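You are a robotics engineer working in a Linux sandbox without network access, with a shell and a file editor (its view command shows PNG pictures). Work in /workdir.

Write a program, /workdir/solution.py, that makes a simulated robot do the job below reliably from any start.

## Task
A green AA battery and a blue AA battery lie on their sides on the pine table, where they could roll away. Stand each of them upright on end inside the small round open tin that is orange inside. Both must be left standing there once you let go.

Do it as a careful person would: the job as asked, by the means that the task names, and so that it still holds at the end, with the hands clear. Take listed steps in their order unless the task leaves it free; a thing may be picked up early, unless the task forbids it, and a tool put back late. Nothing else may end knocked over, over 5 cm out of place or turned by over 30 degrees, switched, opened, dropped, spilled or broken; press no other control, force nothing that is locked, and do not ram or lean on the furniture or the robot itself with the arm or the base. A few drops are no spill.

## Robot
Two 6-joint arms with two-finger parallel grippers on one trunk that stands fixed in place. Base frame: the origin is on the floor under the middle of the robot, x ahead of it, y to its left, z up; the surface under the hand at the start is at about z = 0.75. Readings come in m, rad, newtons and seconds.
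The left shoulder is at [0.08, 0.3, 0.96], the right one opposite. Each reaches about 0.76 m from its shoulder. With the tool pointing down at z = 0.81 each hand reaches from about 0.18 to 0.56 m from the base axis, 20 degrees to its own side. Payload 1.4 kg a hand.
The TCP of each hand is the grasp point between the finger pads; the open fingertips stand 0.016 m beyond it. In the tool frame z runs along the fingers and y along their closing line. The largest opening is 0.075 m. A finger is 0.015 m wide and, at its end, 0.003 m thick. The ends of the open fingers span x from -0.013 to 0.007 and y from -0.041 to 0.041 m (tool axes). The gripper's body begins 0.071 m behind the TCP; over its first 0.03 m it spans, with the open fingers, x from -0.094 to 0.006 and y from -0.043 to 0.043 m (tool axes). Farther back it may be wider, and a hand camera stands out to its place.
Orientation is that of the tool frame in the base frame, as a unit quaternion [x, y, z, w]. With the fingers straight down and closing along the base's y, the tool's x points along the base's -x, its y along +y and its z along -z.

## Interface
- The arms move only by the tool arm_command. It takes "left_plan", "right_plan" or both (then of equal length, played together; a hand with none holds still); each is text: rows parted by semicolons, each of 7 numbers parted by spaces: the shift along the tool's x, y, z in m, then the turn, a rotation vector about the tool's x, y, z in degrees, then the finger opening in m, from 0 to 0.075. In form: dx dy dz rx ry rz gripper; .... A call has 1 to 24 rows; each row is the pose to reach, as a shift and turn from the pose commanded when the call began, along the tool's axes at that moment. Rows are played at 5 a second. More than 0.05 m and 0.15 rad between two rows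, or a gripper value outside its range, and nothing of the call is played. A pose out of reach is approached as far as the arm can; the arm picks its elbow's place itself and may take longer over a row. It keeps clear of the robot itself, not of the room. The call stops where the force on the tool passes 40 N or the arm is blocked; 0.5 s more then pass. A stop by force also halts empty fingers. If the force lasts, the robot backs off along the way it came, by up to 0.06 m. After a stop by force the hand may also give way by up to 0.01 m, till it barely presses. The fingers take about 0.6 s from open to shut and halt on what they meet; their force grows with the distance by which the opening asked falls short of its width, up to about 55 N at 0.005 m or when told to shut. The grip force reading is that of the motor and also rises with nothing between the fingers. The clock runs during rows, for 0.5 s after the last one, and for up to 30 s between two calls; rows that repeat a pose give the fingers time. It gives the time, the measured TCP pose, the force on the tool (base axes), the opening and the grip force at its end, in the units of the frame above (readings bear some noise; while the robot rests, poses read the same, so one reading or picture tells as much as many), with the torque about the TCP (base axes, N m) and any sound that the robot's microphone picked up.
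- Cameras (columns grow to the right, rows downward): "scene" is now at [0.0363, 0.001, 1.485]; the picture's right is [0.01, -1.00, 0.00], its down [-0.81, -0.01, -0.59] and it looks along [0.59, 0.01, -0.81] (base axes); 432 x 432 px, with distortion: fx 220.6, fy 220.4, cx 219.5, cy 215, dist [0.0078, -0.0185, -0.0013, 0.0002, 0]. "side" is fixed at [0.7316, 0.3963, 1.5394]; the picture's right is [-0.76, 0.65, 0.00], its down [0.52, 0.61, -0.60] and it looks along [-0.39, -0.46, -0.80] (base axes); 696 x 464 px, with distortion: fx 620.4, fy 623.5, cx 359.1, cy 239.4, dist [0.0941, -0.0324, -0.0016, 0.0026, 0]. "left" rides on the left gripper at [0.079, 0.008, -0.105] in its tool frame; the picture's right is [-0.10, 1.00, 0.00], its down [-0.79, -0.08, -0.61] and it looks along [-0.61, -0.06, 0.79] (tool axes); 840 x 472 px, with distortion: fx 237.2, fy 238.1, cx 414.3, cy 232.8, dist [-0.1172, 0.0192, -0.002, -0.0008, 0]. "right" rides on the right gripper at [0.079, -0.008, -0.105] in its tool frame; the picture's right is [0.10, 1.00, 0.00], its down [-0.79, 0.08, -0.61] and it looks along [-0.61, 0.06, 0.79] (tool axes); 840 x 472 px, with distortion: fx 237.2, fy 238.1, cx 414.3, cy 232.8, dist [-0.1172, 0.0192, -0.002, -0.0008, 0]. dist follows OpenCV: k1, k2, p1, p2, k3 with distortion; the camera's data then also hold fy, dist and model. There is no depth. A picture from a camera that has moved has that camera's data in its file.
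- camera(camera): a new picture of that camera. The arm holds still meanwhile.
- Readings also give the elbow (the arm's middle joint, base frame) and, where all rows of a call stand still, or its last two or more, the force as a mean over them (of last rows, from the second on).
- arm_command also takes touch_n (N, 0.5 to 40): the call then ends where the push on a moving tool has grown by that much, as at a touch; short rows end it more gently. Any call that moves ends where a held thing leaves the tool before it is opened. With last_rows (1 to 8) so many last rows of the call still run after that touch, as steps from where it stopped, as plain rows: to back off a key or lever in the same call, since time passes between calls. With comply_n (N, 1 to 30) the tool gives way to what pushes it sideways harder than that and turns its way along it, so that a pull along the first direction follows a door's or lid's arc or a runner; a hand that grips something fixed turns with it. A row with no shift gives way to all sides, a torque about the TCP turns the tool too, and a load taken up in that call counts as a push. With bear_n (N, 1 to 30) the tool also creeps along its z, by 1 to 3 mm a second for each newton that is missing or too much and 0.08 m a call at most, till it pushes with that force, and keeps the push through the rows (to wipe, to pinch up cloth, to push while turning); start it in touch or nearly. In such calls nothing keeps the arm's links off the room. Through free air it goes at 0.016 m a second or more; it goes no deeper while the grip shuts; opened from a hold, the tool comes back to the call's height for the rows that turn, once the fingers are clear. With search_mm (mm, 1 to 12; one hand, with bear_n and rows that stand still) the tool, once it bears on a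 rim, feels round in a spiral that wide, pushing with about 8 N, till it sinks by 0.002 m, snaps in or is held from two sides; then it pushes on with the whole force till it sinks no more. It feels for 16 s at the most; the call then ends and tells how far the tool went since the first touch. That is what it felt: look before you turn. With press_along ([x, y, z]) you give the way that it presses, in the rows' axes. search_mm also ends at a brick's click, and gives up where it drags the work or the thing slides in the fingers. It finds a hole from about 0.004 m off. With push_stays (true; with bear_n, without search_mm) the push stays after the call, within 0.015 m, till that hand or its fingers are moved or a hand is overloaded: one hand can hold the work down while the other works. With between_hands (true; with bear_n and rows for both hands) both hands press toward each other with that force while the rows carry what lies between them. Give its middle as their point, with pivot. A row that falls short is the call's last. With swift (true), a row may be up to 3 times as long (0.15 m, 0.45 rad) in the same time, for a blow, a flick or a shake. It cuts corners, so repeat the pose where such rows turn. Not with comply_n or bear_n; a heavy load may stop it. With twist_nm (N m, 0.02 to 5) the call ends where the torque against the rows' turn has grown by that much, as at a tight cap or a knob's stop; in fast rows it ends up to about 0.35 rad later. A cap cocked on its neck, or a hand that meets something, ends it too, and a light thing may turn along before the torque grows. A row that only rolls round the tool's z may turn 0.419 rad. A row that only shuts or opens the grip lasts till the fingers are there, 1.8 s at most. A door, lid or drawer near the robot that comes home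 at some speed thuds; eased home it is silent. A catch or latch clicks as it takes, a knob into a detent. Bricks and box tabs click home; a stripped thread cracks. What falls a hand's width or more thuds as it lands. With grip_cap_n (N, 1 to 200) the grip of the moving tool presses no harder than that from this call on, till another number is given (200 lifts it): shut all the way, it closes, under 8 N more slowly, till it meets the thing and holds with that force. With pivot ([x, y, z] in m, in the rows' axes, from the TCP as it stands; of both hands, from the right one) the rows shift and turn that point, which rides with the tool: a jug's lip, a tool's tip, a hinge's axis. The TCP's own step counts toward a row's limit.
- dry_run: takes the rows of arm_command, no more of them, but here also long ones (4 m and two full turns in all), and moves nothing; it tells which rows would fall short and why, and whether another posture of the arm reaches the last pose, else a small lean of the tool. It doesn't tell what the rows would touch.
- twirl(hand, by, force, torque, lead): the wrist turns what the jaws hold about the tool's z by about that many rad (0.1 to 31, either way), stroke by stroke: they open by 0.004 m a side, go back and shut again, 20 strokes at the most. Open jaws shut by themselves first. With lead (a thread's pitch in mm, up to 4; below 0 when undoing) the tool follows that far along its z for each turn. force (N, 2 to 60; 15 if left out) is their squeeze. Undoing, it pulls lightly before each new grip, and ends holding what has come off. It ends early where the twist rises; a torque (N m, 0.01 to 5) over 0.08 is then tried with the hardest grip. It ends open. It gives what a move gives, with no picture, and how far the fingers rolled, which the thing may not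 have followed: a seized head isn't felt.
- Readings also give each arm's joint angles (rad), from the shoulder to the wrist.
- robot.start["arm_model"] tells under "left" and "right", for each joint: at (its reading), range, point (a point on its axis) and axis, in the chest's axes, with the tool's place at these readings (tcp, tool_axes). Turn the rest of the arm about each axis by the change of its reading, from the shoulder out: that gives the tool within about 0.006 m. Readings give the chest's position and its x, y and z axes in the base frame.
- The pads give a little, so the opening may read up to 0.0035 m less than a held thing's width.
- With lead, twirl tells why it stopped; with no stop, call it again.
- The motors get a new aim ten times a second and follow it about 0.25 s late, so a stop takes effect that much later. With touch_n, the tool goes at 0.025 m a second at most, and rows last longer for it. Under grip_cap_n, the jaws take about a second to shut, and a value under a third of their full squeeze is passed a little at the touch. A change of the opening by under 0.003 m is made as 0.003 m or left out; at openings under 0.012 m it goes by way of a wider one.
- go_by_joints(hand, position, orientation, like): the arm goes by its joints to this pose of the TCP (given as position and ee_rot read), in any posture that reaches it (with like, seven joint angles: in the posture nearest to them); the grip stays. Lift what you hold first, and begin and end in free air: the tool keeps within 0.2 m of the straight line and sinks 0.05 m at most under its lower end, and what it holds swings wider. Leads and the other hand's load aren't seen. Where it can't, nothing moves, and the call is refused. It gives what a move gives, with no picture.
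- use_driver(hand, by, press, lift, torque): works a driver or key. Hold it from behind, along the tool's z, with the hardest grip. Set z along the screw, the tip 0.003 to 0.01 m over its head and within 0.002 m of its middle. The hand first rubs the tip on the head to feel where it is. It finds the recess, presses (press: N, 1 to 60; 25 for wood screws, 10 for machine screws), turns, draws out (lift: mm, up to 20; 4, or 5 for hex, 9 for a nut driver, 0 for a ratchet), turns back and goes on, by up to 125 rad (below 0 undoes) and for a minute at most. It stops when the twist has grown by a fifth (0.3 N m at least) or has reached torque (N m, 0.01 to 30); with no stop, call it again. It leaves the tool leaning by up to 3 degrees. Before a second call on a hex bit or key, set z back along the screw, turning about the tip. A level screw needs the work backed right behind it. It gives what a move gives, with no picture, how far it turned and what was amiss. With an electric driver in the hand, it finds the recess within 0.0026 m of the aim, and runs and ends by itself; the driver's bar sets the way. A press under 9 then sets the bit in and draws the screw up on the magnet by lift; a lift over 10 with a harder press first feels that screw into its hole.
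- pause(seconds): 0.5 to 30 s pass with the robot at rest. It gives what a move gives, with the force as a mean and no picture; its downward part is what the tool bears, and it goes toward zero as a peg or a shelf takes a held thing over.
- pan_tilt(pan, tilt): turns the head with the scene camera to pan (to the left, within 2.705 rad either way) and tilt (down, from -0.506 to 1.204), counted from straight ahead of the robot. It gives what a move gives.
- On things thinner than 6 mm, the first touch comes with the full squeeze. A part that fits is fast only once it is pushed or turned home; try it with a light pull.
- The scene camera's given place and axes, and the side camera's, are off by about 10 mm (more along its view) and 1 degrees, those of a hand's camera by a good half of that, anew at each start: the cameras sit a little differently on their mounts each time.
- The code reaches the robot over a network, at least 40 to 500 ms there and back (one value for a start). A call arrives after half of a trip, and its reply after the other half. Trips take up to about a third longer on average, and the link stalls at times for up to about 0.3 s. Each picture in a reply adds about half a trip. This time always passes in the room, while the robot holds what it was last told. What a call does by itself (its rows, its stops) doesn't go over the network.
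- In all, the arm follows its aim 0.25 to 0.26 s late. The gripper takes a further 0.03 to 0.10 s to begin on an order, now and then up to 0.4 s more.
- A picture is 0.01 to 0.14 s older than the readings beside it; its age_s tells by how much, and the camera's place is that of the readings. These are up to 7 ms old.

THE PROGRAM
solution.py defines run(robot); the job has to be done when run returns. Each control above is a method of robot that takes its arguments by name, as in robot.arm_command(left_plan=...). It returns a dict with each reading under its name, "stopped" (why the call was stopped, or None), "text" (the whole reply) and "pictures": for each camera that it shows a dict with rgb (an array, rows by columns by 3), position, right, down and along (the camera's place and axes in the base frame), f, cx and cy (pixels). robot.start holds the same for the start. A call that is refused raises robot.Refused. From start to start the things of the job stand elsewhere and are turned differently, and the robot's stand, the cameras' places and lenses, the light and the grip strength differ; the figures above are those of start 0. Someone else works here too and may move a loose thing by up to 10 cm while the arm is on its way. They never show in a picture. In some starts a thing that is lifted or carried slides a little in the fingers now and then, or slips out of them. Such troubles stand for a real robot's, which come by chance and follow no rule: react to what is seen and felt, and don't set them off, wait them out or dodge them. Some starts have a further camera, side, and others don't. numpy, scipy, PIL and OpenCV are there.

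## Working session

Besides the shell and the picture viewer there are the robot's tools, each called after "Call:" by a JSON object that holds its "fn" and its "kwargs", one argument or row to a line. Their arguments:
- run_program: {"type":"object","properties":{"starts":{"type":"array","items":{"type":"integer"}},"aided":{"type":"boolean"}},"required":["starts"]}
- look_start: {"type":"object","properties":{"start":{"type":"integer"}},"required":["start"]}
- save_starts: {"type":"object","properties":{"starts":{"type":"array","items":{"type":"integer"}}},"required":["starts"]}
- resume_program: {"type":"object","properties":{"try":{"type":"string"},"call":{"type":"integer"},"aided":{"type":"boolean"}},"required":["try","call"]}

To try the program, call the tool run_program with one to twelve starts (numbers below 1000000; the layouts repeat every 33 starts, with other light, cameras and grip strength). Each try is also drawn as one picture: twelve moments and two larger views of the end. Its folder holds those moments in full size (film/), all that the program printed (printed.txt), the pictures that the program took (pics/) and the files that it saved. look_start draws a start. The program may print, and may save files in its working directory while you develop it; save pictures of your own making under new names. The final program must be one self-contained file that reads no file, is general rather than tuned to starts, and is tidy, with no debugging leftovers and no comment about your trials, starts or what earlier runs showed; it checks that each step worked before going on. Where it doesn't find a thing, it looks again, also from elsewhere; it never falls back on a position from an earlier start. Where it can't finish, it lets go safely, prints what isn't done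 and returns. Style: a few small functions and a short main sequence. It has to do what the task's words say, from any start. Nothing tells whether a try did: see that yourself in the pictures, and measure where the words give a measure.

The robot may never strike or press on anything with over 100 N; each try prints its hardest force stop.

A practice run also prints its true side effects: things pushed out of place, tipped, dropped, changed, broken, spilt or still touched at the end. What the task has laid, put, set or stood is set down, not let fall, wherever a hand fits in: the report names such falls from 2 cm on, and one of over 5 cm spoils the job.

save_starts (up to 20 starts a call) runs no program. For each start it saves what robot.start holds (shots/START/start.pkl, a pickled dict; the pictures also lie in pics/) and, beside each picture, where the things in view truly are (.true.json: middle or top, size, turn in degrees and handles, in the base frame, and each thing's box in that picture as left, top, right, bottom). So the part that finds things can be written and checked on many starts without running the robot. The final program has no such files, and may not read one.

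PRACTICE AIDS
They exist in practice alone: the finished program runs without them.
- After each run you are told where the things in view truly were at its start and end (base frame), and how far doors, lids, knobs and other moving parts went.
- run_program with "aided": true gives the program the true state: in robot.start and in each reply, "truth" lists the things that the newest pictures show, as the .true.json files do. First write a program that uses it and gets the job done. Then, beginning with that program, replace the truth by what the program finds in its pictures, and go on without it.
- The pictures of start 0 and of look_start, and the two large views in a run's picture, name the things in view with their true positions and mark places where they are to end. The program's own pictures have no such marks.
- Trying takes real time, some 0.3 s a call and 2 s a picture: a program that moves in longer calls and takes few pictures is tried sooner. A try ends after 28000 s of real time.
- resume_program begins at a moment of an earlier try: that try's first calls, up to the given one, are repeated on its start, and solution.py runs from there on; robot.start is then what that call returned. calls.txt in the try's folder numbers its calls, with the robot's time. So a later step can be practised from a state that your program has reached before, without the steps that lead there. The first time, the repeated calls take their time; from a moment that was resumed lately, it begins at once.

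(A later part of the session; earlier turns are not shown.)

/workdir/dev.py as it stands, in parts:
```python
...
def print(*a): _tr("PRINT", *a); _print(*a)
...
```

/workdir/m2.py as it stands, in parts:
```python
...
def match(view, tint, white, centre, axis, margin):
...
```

View /workdir/start0/pics/000_scene.png

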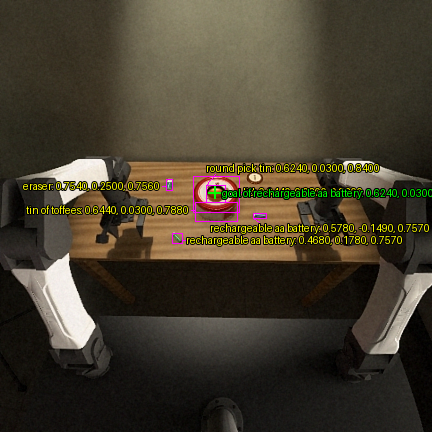

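```bash
cd /workdir; ls runs | tail -30; cut -c1-190 runs/011_start1/trace.txt | head -120; cat pic.py; cat tr.sh; cat ed.py
```

```text
008_start17
008_start18
008_start20
008_start21
008_start23
008_start24
008_start25
008_start27
008_start31
009_start0
010_start0
010_start1
010_start2
010_start3
011_start0
011_start1
011_start2
011_start3
012_start10
012_start11
012_start12
012_start13
012_start14
012_start3
012_start4
012_start5
012_start6
012_start7
012_start8
012_start9
mount [-0.0081  0.0036  0.0064] 0.9062
mount [-0.0026  0.0045  0.0068] 0.9375
  #1 l t1.1 [0.396  0.2982 0.9849] lag [-0.4 -0.5 -5.1] [ 0.   1.  -0.2] F[1.1, -0.9, -1.5] w0.0751 
  #2 l t2.2 [0.2921 0.4617 0.9926] lag [ 2.7  2.1 -1.7] [ 0.3 -0.   0.2] F[4.7, 2.3, 2.2] w0.0751 
  #3 l t3.4 [0.136  0.5095 0.9893] lag [ 0.9  2.8 -0.7] [-0.   0.4  0. ] F[1.5, -0.8, 0.9] w0.0751 
  #4 r t4.4 [ 0.3982 -0.3001  0.9851] lag [ 0.4 -0.1 -4.9] [-0.   0.6  0. ] F[-3.7, 0.7, -3.0] w0.0751 
  #5 r t5.6 [ 0.2908 -0.462   0.993 ] lag [ 1.1 -1.  -1.5] [-0.3  0.3  0.3] F[0.9, 1.6, -0.4] w0.0751 
  #6 r t6.8 [ 0.1349 -0.5097  0.9899] lag [-0.2 -3.  -0.1] [-0.1  0.3  0.2] F[2.0, -3.0, 2.4] w0.0751 
  #8 pic scene [[0.456, 0.312, 0.757] y-45.0 t0] [[0.515, -0.135, 0.757] y-97.0 t0]
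scene [0.53  0.06  0.829] [0.5133 0.0608 0.829 ] [ 0.9999 -0.0103  0.    ] 0.7613 288
white -0.4210739 0.0358
battery green Battery(centre=array([0.4524, 0.2946, 0.7571]), axis=array([ 0.7518, -0.6593, -0.    ]), trust=np.float32(0.4210739))
plan left (20, 0, 1) None
  #9 l t9.0 [0.1352 0.508  0.9891] lag [ 0.1  1.3 -0.9] [-0.1  0.3  0. ] F[0.8, 1.2, 0.8] w0.038 
travel left 0.0 0.0246
  #10 l t10.2 [0.3262 0.4899 0.9321] lag [ 0.  -2.6  2.3] [ 0.  -0.7  0.2] F[-6.3, -4.7, -1.5] w0.038 
  #11 l t11.4 [0.4602 0.2939 0.8107] lag [ 1.  -4.8  1.4] [-0.8 -0.5 -0. ] F[0.4, 0.7, 0.0] w0.038 
  #12 pic left [[0.456, 0.312, 0.757] y-45.0 t0] [[0.515, -0.135, 0.757] y-97.0 t0]
white 0.3130901 0.0438
seen Battery(centre=array([0.4561, 0.3158, 0.7571]), axis=array([ 0.6851, -0.7284,  0.    ]), trust=np.float64(0.7322229569418552))
  #13 l t12.5 [0.4676 0.3063 0.7928] lag [ 2.  -3.1  4.8] [-0.6 -0.8  0.1] F[-2.4, 0.5, 1.8] w0.038 
  #14 pic left [[0.456, 0.312, 0.757] y-45.0 t0] [[0.515, -0.135, 0.757] y-97.0 t0]
white 0.07229757 0.044
seen Battery(centre=array([0.4561, 0.3136, 0.7571]), axis=array([ 0.6841, -0.7294,  0.    ]), trust=np.float64(0.8045197736492159))
  #15 l t13.4 [0.4658 0.3049 0.7773] lag [ 1.2 -0.6  3.8] [-0.3 -0.9  0.2] F[-2.2, 0.1, 1.5] w0.038 
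  #16 l t14.1 [0.466  0.3046 0.7743] lag [ 1.4 -0.9  4.8] [-0.3 -0.9  0.2] F[-2.5, 0.7, 1.6] w0.038 
  #17 l t14.9 [0.4666 0.3049 0.7716] lag [ 2.  -0.6  6.1] [-0.3 -1.   0.2] F[6.5, -1.5, 1.7] w0.038 
  #18 l t15.7 [0.4665 0.3048 0.7712] lag [ 1.9 -0.7  9.7] [-0.3 -1.   0.2] F[1.5, -1.1, 4.2] w0.038 
  #19 l t16.4 [0.4663 0.3049 0.7709] lag [ 1.7 -0.6 13.4] [-0.2 -1.   0.2] F[-5.0, 0.3, 5.9] w0.038 
  #20 l t17.2 [0.4663 0.305  0.7712] lag [ 1.7 -0.5  9.7] [-0.2 -1.   0.2] F[-5.0, 0.3, 3.8] w0.038 
  #21 pic left [[0.456, 0.312, 0.757] y-45.0 t0] [[0.515, -0.135, 0.757] y-97.0 t0]
white -0.2795024 0.0424
seen Battery(centre=array([0.4563, 0.3121, 0.764 ]), axis=array([ 0.6953, -0.7187,  0.    ]), trust=np.float64(0.5249209969934719))
  #22 l t18.3 [0.4664 0.3054 0.7714] lag [ 1.8 -0.1  9.9] [-0.1 -0.7  0.2] F[-3.1, 0.0, 3.5] w0.0131 
  #23 l t19.4 [0.4631 0.3068 0.8099] lag [-3.3  1.4 -6.5] [0.1 0.4 0.3] F[3.4, -0.6, -2.5] w0.0131 
travel left 0.96 0.01
  #24 l t20.4 [0.5173 0.2985 0.9522] lag [ 4.5 -0.3  4.8] [-0.6 -1.9  0.5] F[2.5, -0.3, 1.3] w0.0131 
  #25 l t21.6 [0.5455 0.1819 0.928 ] lag [ 0.7  0.2 -5.8] [0.3 0.9 0.1] F[8.0, -2.4, 1.4] w0.0131 
  #26 l t22.9 [0.4779 0.0916 0.9555] lag [ 2.2  1.8 -4.5] [0.6 0.5 0.1] F[3.8, -2.7, -1.2] w0.0131 
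  #27 l t23.7 [0.4763 0.0919 0.9364] lag [0.6 2.1 2.4] [0.2 0.  0.2] F[1.4, 1.6, 4.4] w0.0131 
  #28 pic left [[0.481, 0.088, 0.929] y8.0 t88] [[0.515, -0.135, 0.757] y-97.0 t0]
held -0.0273 0.0193 0.002 0.0142
tin [ 0.0141  0.0118 -0.0043  0.0227 -0.0049  0.002   0.0017] 0.8214 0.76
over [ 0.9479 -0.5315 -0.0074] 0.0728 [ 0.0473 -0.0103 -0.    ]
  #29 l t25.3 [0.5173 0.0832 0.8893] lag [-5.9  2.7 -3.9] [0.3 1.1 0.2] F[-4.9, 1.5, 1.4] w0.0131 
  #30 pic left [[0.521, 0.079, 0.881] y-15.0 t87] [[0.515, -0.135, 0.757] y-97.0 t0]
held -0.0278 0.0197 0.0015 0.0141
tin [ 0.0009 -0.001   0.001   0.0212 -0.0092  0.0009  0.0027] 0.875 0.72
over [-0.1162 -1.3288 -0.0293] 0.0239 [ 0.0072 -0.0013 -0.0004]
  #31 l t26.2 [0.5272 0.0795 0.9003] lag [-3.1  0.6 -0.6] [0.  0.7 0.1] F[-1.7, 0.6, 3.2] w0.0131 
  #32 pic left [[0.531, 0.075, 0.893] y-21.0 t89] [[0.515, -0.135, 0.757] y-97.0 t0]
held -0.0273 0.0196 0.002 0.014
tin [-0.001   0.0003 -0.0004  0.0243 -0.005   0.0017  0.0021] 0.8214 0.71
over [0.4156 0.6947 0.019 ] 0.0365 [-0.0035  0.0022  0.0003]
  #33 l t28.0 [0.5262 0.0804 0.8754] lag [-0.8 -1.4  2.6] [-0.3  0.   0.2] F[-0.8, -0.2, 3.2] w0.0131 
  #34 l t28.7 [0.5266 0.0803 0.8713] lag [-0.4 -1.5  2.5] [-0.2 -0.   0.3] F[-0.2, -0.4, 2.2] w0.0131 
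  #35 l t29.5 [0.5261 0.0805 0.8683] lag [-0.9 -1.3  3.5] [-0.3  0.1  0.2] F[-1.4, 0.9, 3.2] w0.0131 
  #36 l t30.3 [0.5273 0.0804 0.8661] lag [ 0.3 -1.4  5.3] [-0.4 -0.3  0.3] F[0.0, -0.1, 1.9] w0.0131 
  #37 l t31.0 [0.529  0.0795 0.8656] lag [ 2.  -2.3  8.8] [-0.8 -1.1  0.3] F[-0.8, 0.6, 2.7] w0.0131 
  #38 l t31.8 [0.5309 0.0786 0.8653] lag [ 3.9 -3.2 12.5] [-1.  -1.8  0.2] F[-2.1, 1.4, 3.8] w0.0131 
  #39 l t32.6 [0.5309 0.0786 0.8657] lag [ 3.9 -3.2  8.9] [-1.  -1.8  0.2] F[0.7, -1.0, -0.1] w0.0131 
down [-0.007   0.004  -0.0015]
  #40 pic left [[0.535, 0.075, 0.858] y164.0 t91] [[0.515, -0.135, 0.757] y-97.0 t0]
  #41 l t33.8 [0.528  0.0794 0.86  ] lag [ 1.  -2.4  3.2] [-0.5 -0.5  0.3] F[-0.5, -0.6, -0.4] w0.0202 
  #42 l t34.8 [0.5279 0.0792 0.8599] lag [ 0.9 -2.6  3.1] [-0.5 -0.5  0.3] F[1.3, 0.2, 1.1] w0.0301 
open
  #43 pic left [[0.536, 0.075, 0.858] y105.0 t90] [[0.515, -0.135, 0.757] y-97.0 t0]
  #44 l t36.8 [0.4776 0.1033 0.8991] lag [ 3.2 -3.  -0.8] [-0.2 -0.2  0.3] F[3.4, -1.2, -3.0] w0.0301 
  #45 pic left [[0.536, 0.075, 0.858] y105.0 t90] [[0.515, -0.135, 0.757] y-97.0 t0]
tin [ 0.0028 -0.0003 -0.0006  0.0222 -0.0073 -0.0006  0.0035] 0.9464 0.74
upright green 444 0.0196 0.0426 -0.0148 -0.0022
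upright blue 224 -0.0467 -0.0373 0.1119 0.1328
  #46 l t37.9 [0.4783 0.1041 0.9877] lag [ 0.2  0.6 -2.3] [ 0.1  0.1 -0.1] F[-2.0, 0.7, -2.8] w0.0301 
  #47 l t39.2 [0.3977 0.4391 0.9418] lag [-1.  -0.4 -5.5] [-0.2  0.6 -0.1] F[1.3, 0.5, -2.5] w0.0301 
  #48 l t40.5 [0.1366 0.5058 0.9866] lag [ 1.5 -0.9 -3.4] [-0.4  0.2 -0.1] F[1.0, -3.0, -3.6] w0.0301 
  #50 pic scene [[0.536, 0.075, 0.858] y105.0 t90] [[0.515, -0.135, 0.757] y-97.0 t0]
scene [0.53  0.06  0.829] [0.5136 0.06   0.829 ] [ 0.9999 -0.0104  0.    ] 0.7612 314
white -0.36901903 0.0399
battery blue Battery(centre=array([ 0.5082, -0.1449,  0.7571]), axis=array([-0.0147, -0.9999, -0.    ]), trust=np.float32(0.36901903))
plan right (25, 0, 1) None
  #51 r t42.8 [ 0.1347 -0.5077  0.9891] lag [-0.4 -1.  -0.9] [0.3 0.2 0.1] F[0.1, -2.2, 0.5] w0.038 
travel right 0.0 0.025
  #52 r t43.9 [ 0.382  -0.4389  0.9172] lag [-0.1 -0.9  2.8] [-0.6 -0.5  0.2] F[-6.0, 4.1, -1.2] w0.038 
  #53 r t45.1 [ 0.5066 -0.1744  0.8114] lag [0.3 2.  2.7] [-0.4 -0.9  0.4] F[-8.4, 0.4, 1.7] w0.038 
  #54 pic right [[0.536, 0.075, 0.858] y105.0 t90] [[0.515, -0.135, 0.757] y-97.0 t0]
white -0.43839884 0.0445
seen Battery(centre=array([ 0.5181, -0.1327,  0.7571]), axis=array([-0.1114, -0.9938,  0.    ]), trust=np.float64(0.805685332737172))
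  #55 r t46.2 [ 0.5178 -0.154   0.7924] lag [ 1.8 -2.8  6.5] [ 0.1 -1.1 -0.1] F[3.5, -1.1, -0.1] w0.038 
  #56 pic right [[0.536, 0.075, 0.858] y105.0 t90] [[0.515, -0.135, 0.757] y-97.0 t0]
white -0.7374015 0.0442
seen Battery(centre=array([ 0.5153, -0.1302,  0.7571]), axis=array([-0.1205, -0.9927, -0.    ]), trust=np.float64(1.5430534851532989))
  #57 r t47.0 [ 0.513  -0.1453  0.7762] lag [ 1.5 -1.4  5. ] [ 0.4 -0.8  0.1] F[1.0, -0.4, 3.6] w0.038 
  #58 r t47.8 [ 0.5135 -0.1449  0.7732] lag [ 2. -1.  6.] [ 0.5 -0.9  0. ] F[-0.3, -0.2, 2.2] w0.038 
  #59 r t48.5 [ 0.5136 -0.1447  0.7719] lag [ 2.1 -0.8  8.7] [ 0.4 -0.8  0.1] F[-2.1, -0.6, 3.8] w0.038 
  #60 r t49.3 [ 0.5136 -0.145   0.7716] lag [ 2.1 -1.1 12.4] [ 0.4 -0.8  0.1] F[-2.8, -1.0, 5.2] w0.038 
  #61 r t50.1 [ 0.5137 -0.1449  0.772 ] lag [ 2.2 -1.   8.8] [ 0.4 -0.8  0.1] F[-1.5, -1.2, 2.3] w0.038 
  #62 pic right [[0.536, 0.075, 0.858] y105.0 t90] [[0.515, -0.135, 0.757] y-97.0 t0]
white -0.3176241 0.042
seen Battery(centre=array([ 0.5145, -0.1311,  0.7655]), axis=array([-0.1122, -0.9937, -0.    ]), trust=np.float64(1.8606242681620229))
  #63 r t51.2 [ 0.5155 -0.1448  0.7716] lag [ 4.  -0.9  8.4] [ 0.5 -0.9  0. ] F[-3.0, 0.5, 1.8] w0.0131 
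  #64 r t52.3 [ 0.5118 -0.1446  0.8083] lag [-3.7  0.2 -8.3] [0.2 1.  0. ] F[-3.7, 0.3, -2.2] w0.0131 
travel right 0.96 0.01
  #65 r t53.4 [ 0.5127 -0.1457  0.9608] lag [ 1.  -1.1  0.8] [ 0.1 -0.3 -0.2] F[2.5, -0.5, 1.3] w0.0131 
  #66 r t54.6 [ 0.4879 -0.0491  0.9295] lag [ 1.1 -1.4 -5.6] [-0.4  0.8 -0.5] F[7.3, 2.3, 1.5] w0.0131 
  #67 r t55.7 [0.4516 0.0195 0.953 ] lag [ 0.4 -0.6 -7. ] [-0.6  1.1 -0.1] F[5.1, 3.7, -1.0] w0.0131 
  #68 r t56.5 [0.4516 0.0204 0.9388] lag [0.4 0.3 4.8] [ 0.2 -0.2 -0.1] F[-0.1, -1.0, 2.8] w0.0131 
  #69 pic right [[0.536, 0.075, 0.858] y105.0 t90] [[0.462, 0.022, 0.916] y37.0 t86]
held -0.0313 0.0154 -0.0012 0.0144
tin [-0.0034  0.0093  0.013   0.0888 -0.0238  0.0038 -0.0006] 0.4286 0.35
over [ 5.1572 -1.4828 -0.0093] 0.0569 [0.0243 0.025  0.0014]
  #70 r t57.9 [0.4738 0.0428 0.9074] lag [-2.3 -4.6 -3.3] [-1.   0.4 -0.2] F[-5.9, -4.9, 1.5] w0.0131 
  #71 pic right [[0.536, 0.075, 0.858] y105.0 t90] [[0.484, 0.047, 0.884] y-33.0 t89]
held -0.0314 0.0151 -0.0012 0.0142
tin [ 0.0131  0.0132 -0.0014  0.0308 -0.0243  0.0005 -0.002 ] 0.9107 0.75
over [-2.1461 -0.6352 -0.0717] 0.0255 [0.0158 0.0226 0.0014]
  #72 r t59.0 [0.4915 0.0666 0.9218] lag [-0.2 -3.2  3.2] [ 0.1 -0.  -0.2] F[-3.7, -4.0, 0.2] w0.0131 
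  #73 pic right [[0.536, 0.075, 0.858] y105.0 t90] [[0.503, 0.069, 0.898] y-24.0 t89]
held -0.0316 0.0154 -0.0012 0.0145
tin [-0.0026 -0.0005 -0.001   0.0256 -0.0222  0.0021 -0.0006] 0.8393 0.75
over [-1.4072  0.5616 -0.0168] 0.0396 [-0.0047 -0.0017  0.0003]
# pic.py out cols scale crop run:call[,call..] ...
import sys,pickle,cv2,numpy as np,glob
from vis import tile
out,cols,sc,crop=sys.argv[1],int(sys.argv[2]),float(sys.argv[3]),sys.argv[4]; ims=[]
for a in sys.argv[5:]:
    run,calls=a.split(':'); L=pickle.load(open(f'runs/{run}/log.pkl','rb'))
    R=[tuple(map(int,(c.split('-')*2)[:2])) for c in calls.split(',')]
    for n,c,p,T,st in L:
        if any(a<=n<=b for a,b in R):
            im=(255*(p['rgb']/255)**.75).astype(np.uint8)[...,::-1]
            if crop!='-': x0,y0,x1,y1=map(int,crop.split(',')); im=im[y0:y1,x0:x1]
            im=cv2.resize(np.ascontiguousarray(im),None,fx=sc,fy=sc,interpolation=cv2.INTER_CUBIC if sc>1 else cv2.INTER_AREA)
            cv2.putText(im,f'{run[9:]} #{n}',(5,18),0,.55,(255,255,255),1); ims.append(im)
tile(ims,cols,out)
# tr.sh run pattern before after
grep -E -B$3 -A$4 "$2" runs/$1/trace.txt | sed -E 's/Battery\(centre=array//; s/axis=array//; s/, trust=np.float64//; s/ +/ /g' | cut -c1-165
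class Ed:
    def __init__(s,f='core.py'): s.f=f; s.s=open(f).read()
    def rep(s,a,b):
        assert s.s.count(a)>=1,a
        s.s=s.s.replace(a,b)
    def between(s,a,b,new):
        i=s.s.index(a); j=s.s.index(b,i) if b else len(s.s); s.s=s.s[:i]+new+s.s[j:]
    def save(s): open(s.f,'w').write(s.s)
```

```bash
cd /workdir; cat > sinks.py <<'E'
import re,sys,glob,numpy as np
for f in sorted(glob.glob(sys.argv[1]+'/trace.txt')):
    prev=None; seq=[]
    for l in open(f):
        m=re.match(r'\s+#(\d+) ([lr]) t\S+ \[(.*?)\] lag \[(.*?)\].* w(\S+)',l)
        if not m: continue
        p=np.array(m[3].split(),float)*1e3; lag=np.array(m[4].split(),float); aim=p-lag
        if prev is not None and -4.3<aim[2]-prev[1][2]<-1.9 and m[2]==prev[2]: seq.append((prev[0][2]-p[2],lag[2],p[2],float(m[5]),int(m[1]),np.linalg.norm((p-prev[0])[:2])))
        elif seq:
            print(f[5:-10],'#%d'%seq[0][4],'w%.0f'%(seq[0][3]*1e3),'z%.0f'%seq[-1][2],' '.join('%.1f'%s[0] for s in seq),'| lag %.0f'%seq[-1][1]); seq=[]
        prev=(p,aim,m[2])
E
python3 sinks.py 'runs/012_*'
```

```text
012_start10 #27 w38 z768 3.5 3.5 2.3 0.3 0.6 | lag 14
012_start10 #36 w13 z815 -9.6 | lag 5
012_start10 #39 w13 z767 1.1 4.4 3.6 0.1 0.3 | lag 14
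012_start10 #58 w38 z772 4.6 0.8 0.2 | lag 14
012_start10 #75 w13 z896 1.1 0.4 | lag 11
012_start10 #86 w13 z784 0.4 0.2 | lag 21
012_start10 #105 w38 z775 2.0 0.5 0.7 | lag 2
012_start10 #122 w13 z884 4.5 2.8 4.5 4.1 2.2 0.1 | lag 8
012_start10 #146 w38 z775 1.8 0.0 | lag 9
012_start10 #162 w13 z866 3.4 5.0 4.4 3.6 -0.1 0.6 | lag 10
012_start11 #3 w75 z989 4.0 | lag -1
012_start11 #16 w38 z758 5.4 1.5 4.4 4.2 4.3 2.8 4.3 5.1 3.5 0.0 0.1 | lag 16
012_start11 #44 w38 z782 -0.2 2.4 | lag 6
012_start11 #68 w38 z758 0.0 6.0 4.5 3.0 3.4 4.5 0.3 0.1 | lag 16
012_start11 #97 w38 z759 1.5 2.9 3.8 3.5 3.4 5.4 0.5 -0.2 | lag 15
012_start11 #126 w38 z758 3.4 2.9 1.8 3.8 3.7 3.4 0.9 0.0 | lag 15
012_start11 #149 w38 z758 2.6 3.3 3.4 2.1 3.8 5.2 3.3 5.2 3.0 0.3 0.1 | lag 16
012_start11 #183 w38 z758 2.1 5.5 1.7 3.3 3.4 4.8 0.2 0.4 | lag 16
012_start12 #17 w38 z768 4.5 3.8 3.3 0.2 0.2 | lag 12
012_start12 #26 w38 z987 0.8 | lag -1
012_start12 #38 w38 z767 3.0 4.0 3.8 0.4 0.3 | lag 10
012_start12 #47 w38 z986 1.0 | lag -1
012_start12 #59 w38 z768 4.1 3.4 3.2 0.8 0.2 | lag 10
012_start12 #68 w38 z987 0.9 | lag -0
012_start12 #80 w38 z767 2.9 3.9 4.0 1.2 0.3 | lag 10
012_start12 #89 w38 z987 0.9 | lag -1
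012_start12 #101 w38 z767 3.8 5.2 3.5 0.3 0.2 | lag 10
012_start12 #110 w38 z987 0.7 | lag -1
012_start12 #122 w38 z767 3.7 3.6 4.3 0.2 0.3 | lag 11
012_start12 #131 w38 z987 1.0 | lag -1
012_start12 #143 w38 z767 3.3 4.2 3.7 0.3 0.2 | lag 11
012_start12 #152 w38 z986 1.7 | lag -2
012_start13 #23 w38 z769 3.5 3.8 3.4 0.6 0.2 | lag 13
012_start13 #32 w13 z804 3.2 | lag -5
012_start13 #35 w13 z767 2.7 4.7 2.4 0.1 0.3 | lag 14
012_start13 #45 w38 z814 -6.2 | lag 4
012_start13 #50 w38 z768 3.0 5.1 3.6 0.5 0.3 | lag 13
012_start13 #67 w13 z869 2.1 4.6 2.1 4.5 3.0 0.4 0.1 | lag 10
012_start13 #109 w38 z767 4.2 3.8 4.2 0.5 0.2 | lag 12
012_start13 #129 w13 z884 3.4 5.0 3.8 5.0 2.3 0.5 0.1 | lag 10
012_start14 #6 w75 z990 2.9 | lag 0
012_start14 #16 w38 z776 1.1 2.6 0.0 2.4 | lag 5
012_start14 #30 w12 z776 1.2 0.5 | lag 11
012_start14 #58 w38 z767 3.6 5.2 1.8 0.1 | lag 10
012_start3 #30 w38 z767 1.1 2.9 4.1 2.8 1.6 0.1 | lag 15
012_start3 #46 w13 z767 2.6 3.0 4.8 0.1 0.1 | lag 12
012_start3 #56 w38 z812 -5.8 | lag 3
012_start3 #61 w38 z773 2.0 0.9 0.1 | lag 12
012_start3 #78 w13 z860 4.2 3.9 3.8 1.5 0.5 | lag 11
012_start3 #105 w38 z768 2.9 3.9 2.8 0.3 0.3 | lag 14
012_start3 #131 w38 z768 2.9 3.0 3.4 0.5 0.6 | lag 14
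012_start3 #175 w38 z768 4.0 1.6 1.5 0.4 | lag 12
012_start3 #200 w38 z768 2.8 4.8 2.4 1.5 0.3 | lag 13
012_start3 #216 w38 z768 4.0 5.3 3.0 3.2 0.2 0.2 | lag 16
012_start3 #229 w13 z802 12.2 | lag -9
012_start3 #232 w13 z767 3.4 4.0 3.7 1.1 0.3 | lag 13
012_start3 #253 w38 z770 0.7 1.8 4.0 4.4 3.5 0.3 0.5 | lag 14
012_start3 #277 w13 z880 4.6 4.7 3.0 4.1 4.3 3.7 4.4 0.8 0.4 | lag 10
012_start4 #3 w75 z990 2.3 | lag -0
012_start4 #6 w75 z990 3.2 | lag -0
012_start4 #17 w38 z772 3.1 2.9 0.3 0.6 | lag 12
012_start4 #33 w13 z896 4.0 3.5 4.9 0.3 0.3 | lag 8
012_start4 #57 w38 z765 3.8 3.3 3.7 1.6 0.6 | lag 8
012_start4 #77 w13 z898 4.7 4.0 2.7 0.1 0.2 | lag 8
012_start5 #17 w38 z769 3.8 2.9 0.2 0.7 | lag 11
012_start5 #35 w13 z892 3.8 5.1 3.0 4.2 1.9 -0.1 | lag 12
012_start5 #65 w38 z769 3.3 4.2 1.3 0.0 | lag 9
012_start5 #83 w13 z864 4.6 2.7 5.4 1.2 0.3 | lag 8
012_start6 #3 w75 z990 3.5 | lag -0
012_start6 #16 w38 z770 5.0 3.1 0.1 0.3 | lag 12
012_start6 #34 w13 z867 3.3 4.5 4.3 5.4 0.2 0.6 | lag 12
012_start6 #70 w38 z778 2.8 1.2 1.6 0.5 | lag 17
012_start6 #98 w38 z784 0.9 0.5 | lag 18
012_start6 #106 w38 z990 13.1 | lag -0
012_start6 #140 w38 z779 1.0 0.5 | lag 14
012_start7 #26 w38 z764 1.6 2.5 1.6 4.7 5.0 3.8 0.9 0.0 | lag 15
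012_start8 #5 w75 z990 2.9 | lag 0
012_start8 #15 w38 z768 2.8 3.2 3.6 4.4 0.2 0.3 | lag 16
012_start8 #44 w38 z781 0.1 1.7 | lag 5
012_start8 #62 w38 z768 3.7 3.6 4.1 3.2 0.3 0.5 | lag 16
012_start8 #105 w38 z768 2.6 2.9 3.6 3.5 -0.1 0.3 | lag 16
012_start8 #134 w38 z779 -0.2 1.7 | lag 7
012_start8 #155 w38 z772 3.9 2.6 1.5 0.3 | lag 13
012_start8 #176 w38 z768 3.0 2.4 4.3 1.3 0.2 | lag 15
012_start8 #196 w38 z772 2.2 1.2 4.7 0.3 0.1 | lag 16
012_start8 #216 w38 z768 3.2 2.4 5.2 0.3 0.4 | lag 15
012_start8 #226 w13 z805 3.8 | lag -6
012_start8 #229 w13 z769 1.8 4.1 1.5 0.4 | lag 11
012_start8 #245 w38 z773 4.2 0.3 0.2 | lag 12
012_start8 #262 w13 z871 2.2 3.0 3.1 5.2 4.6 1.6 1.0 | lag 8
012_start9 #3 w75 z990 3.1 | lag -0
012_start9 #16 w38 z766 2.5 5.4 3.4 1.3 0.3 | lag 10
012_start9 #31 w13 z765 4.0 3.3 3.5 1.5 0.3 | lag 10
012_start9 #41 w38 z811 -4.3 | lag 2
012_start9 #46 w38 z765 3.6 4.4 3.6 1.2 0.2 | lag 10
012_start9 #63 w13 z879 5.2 4.4 2.4 6.9 2.2 1.5 0.2 | lag 9
```

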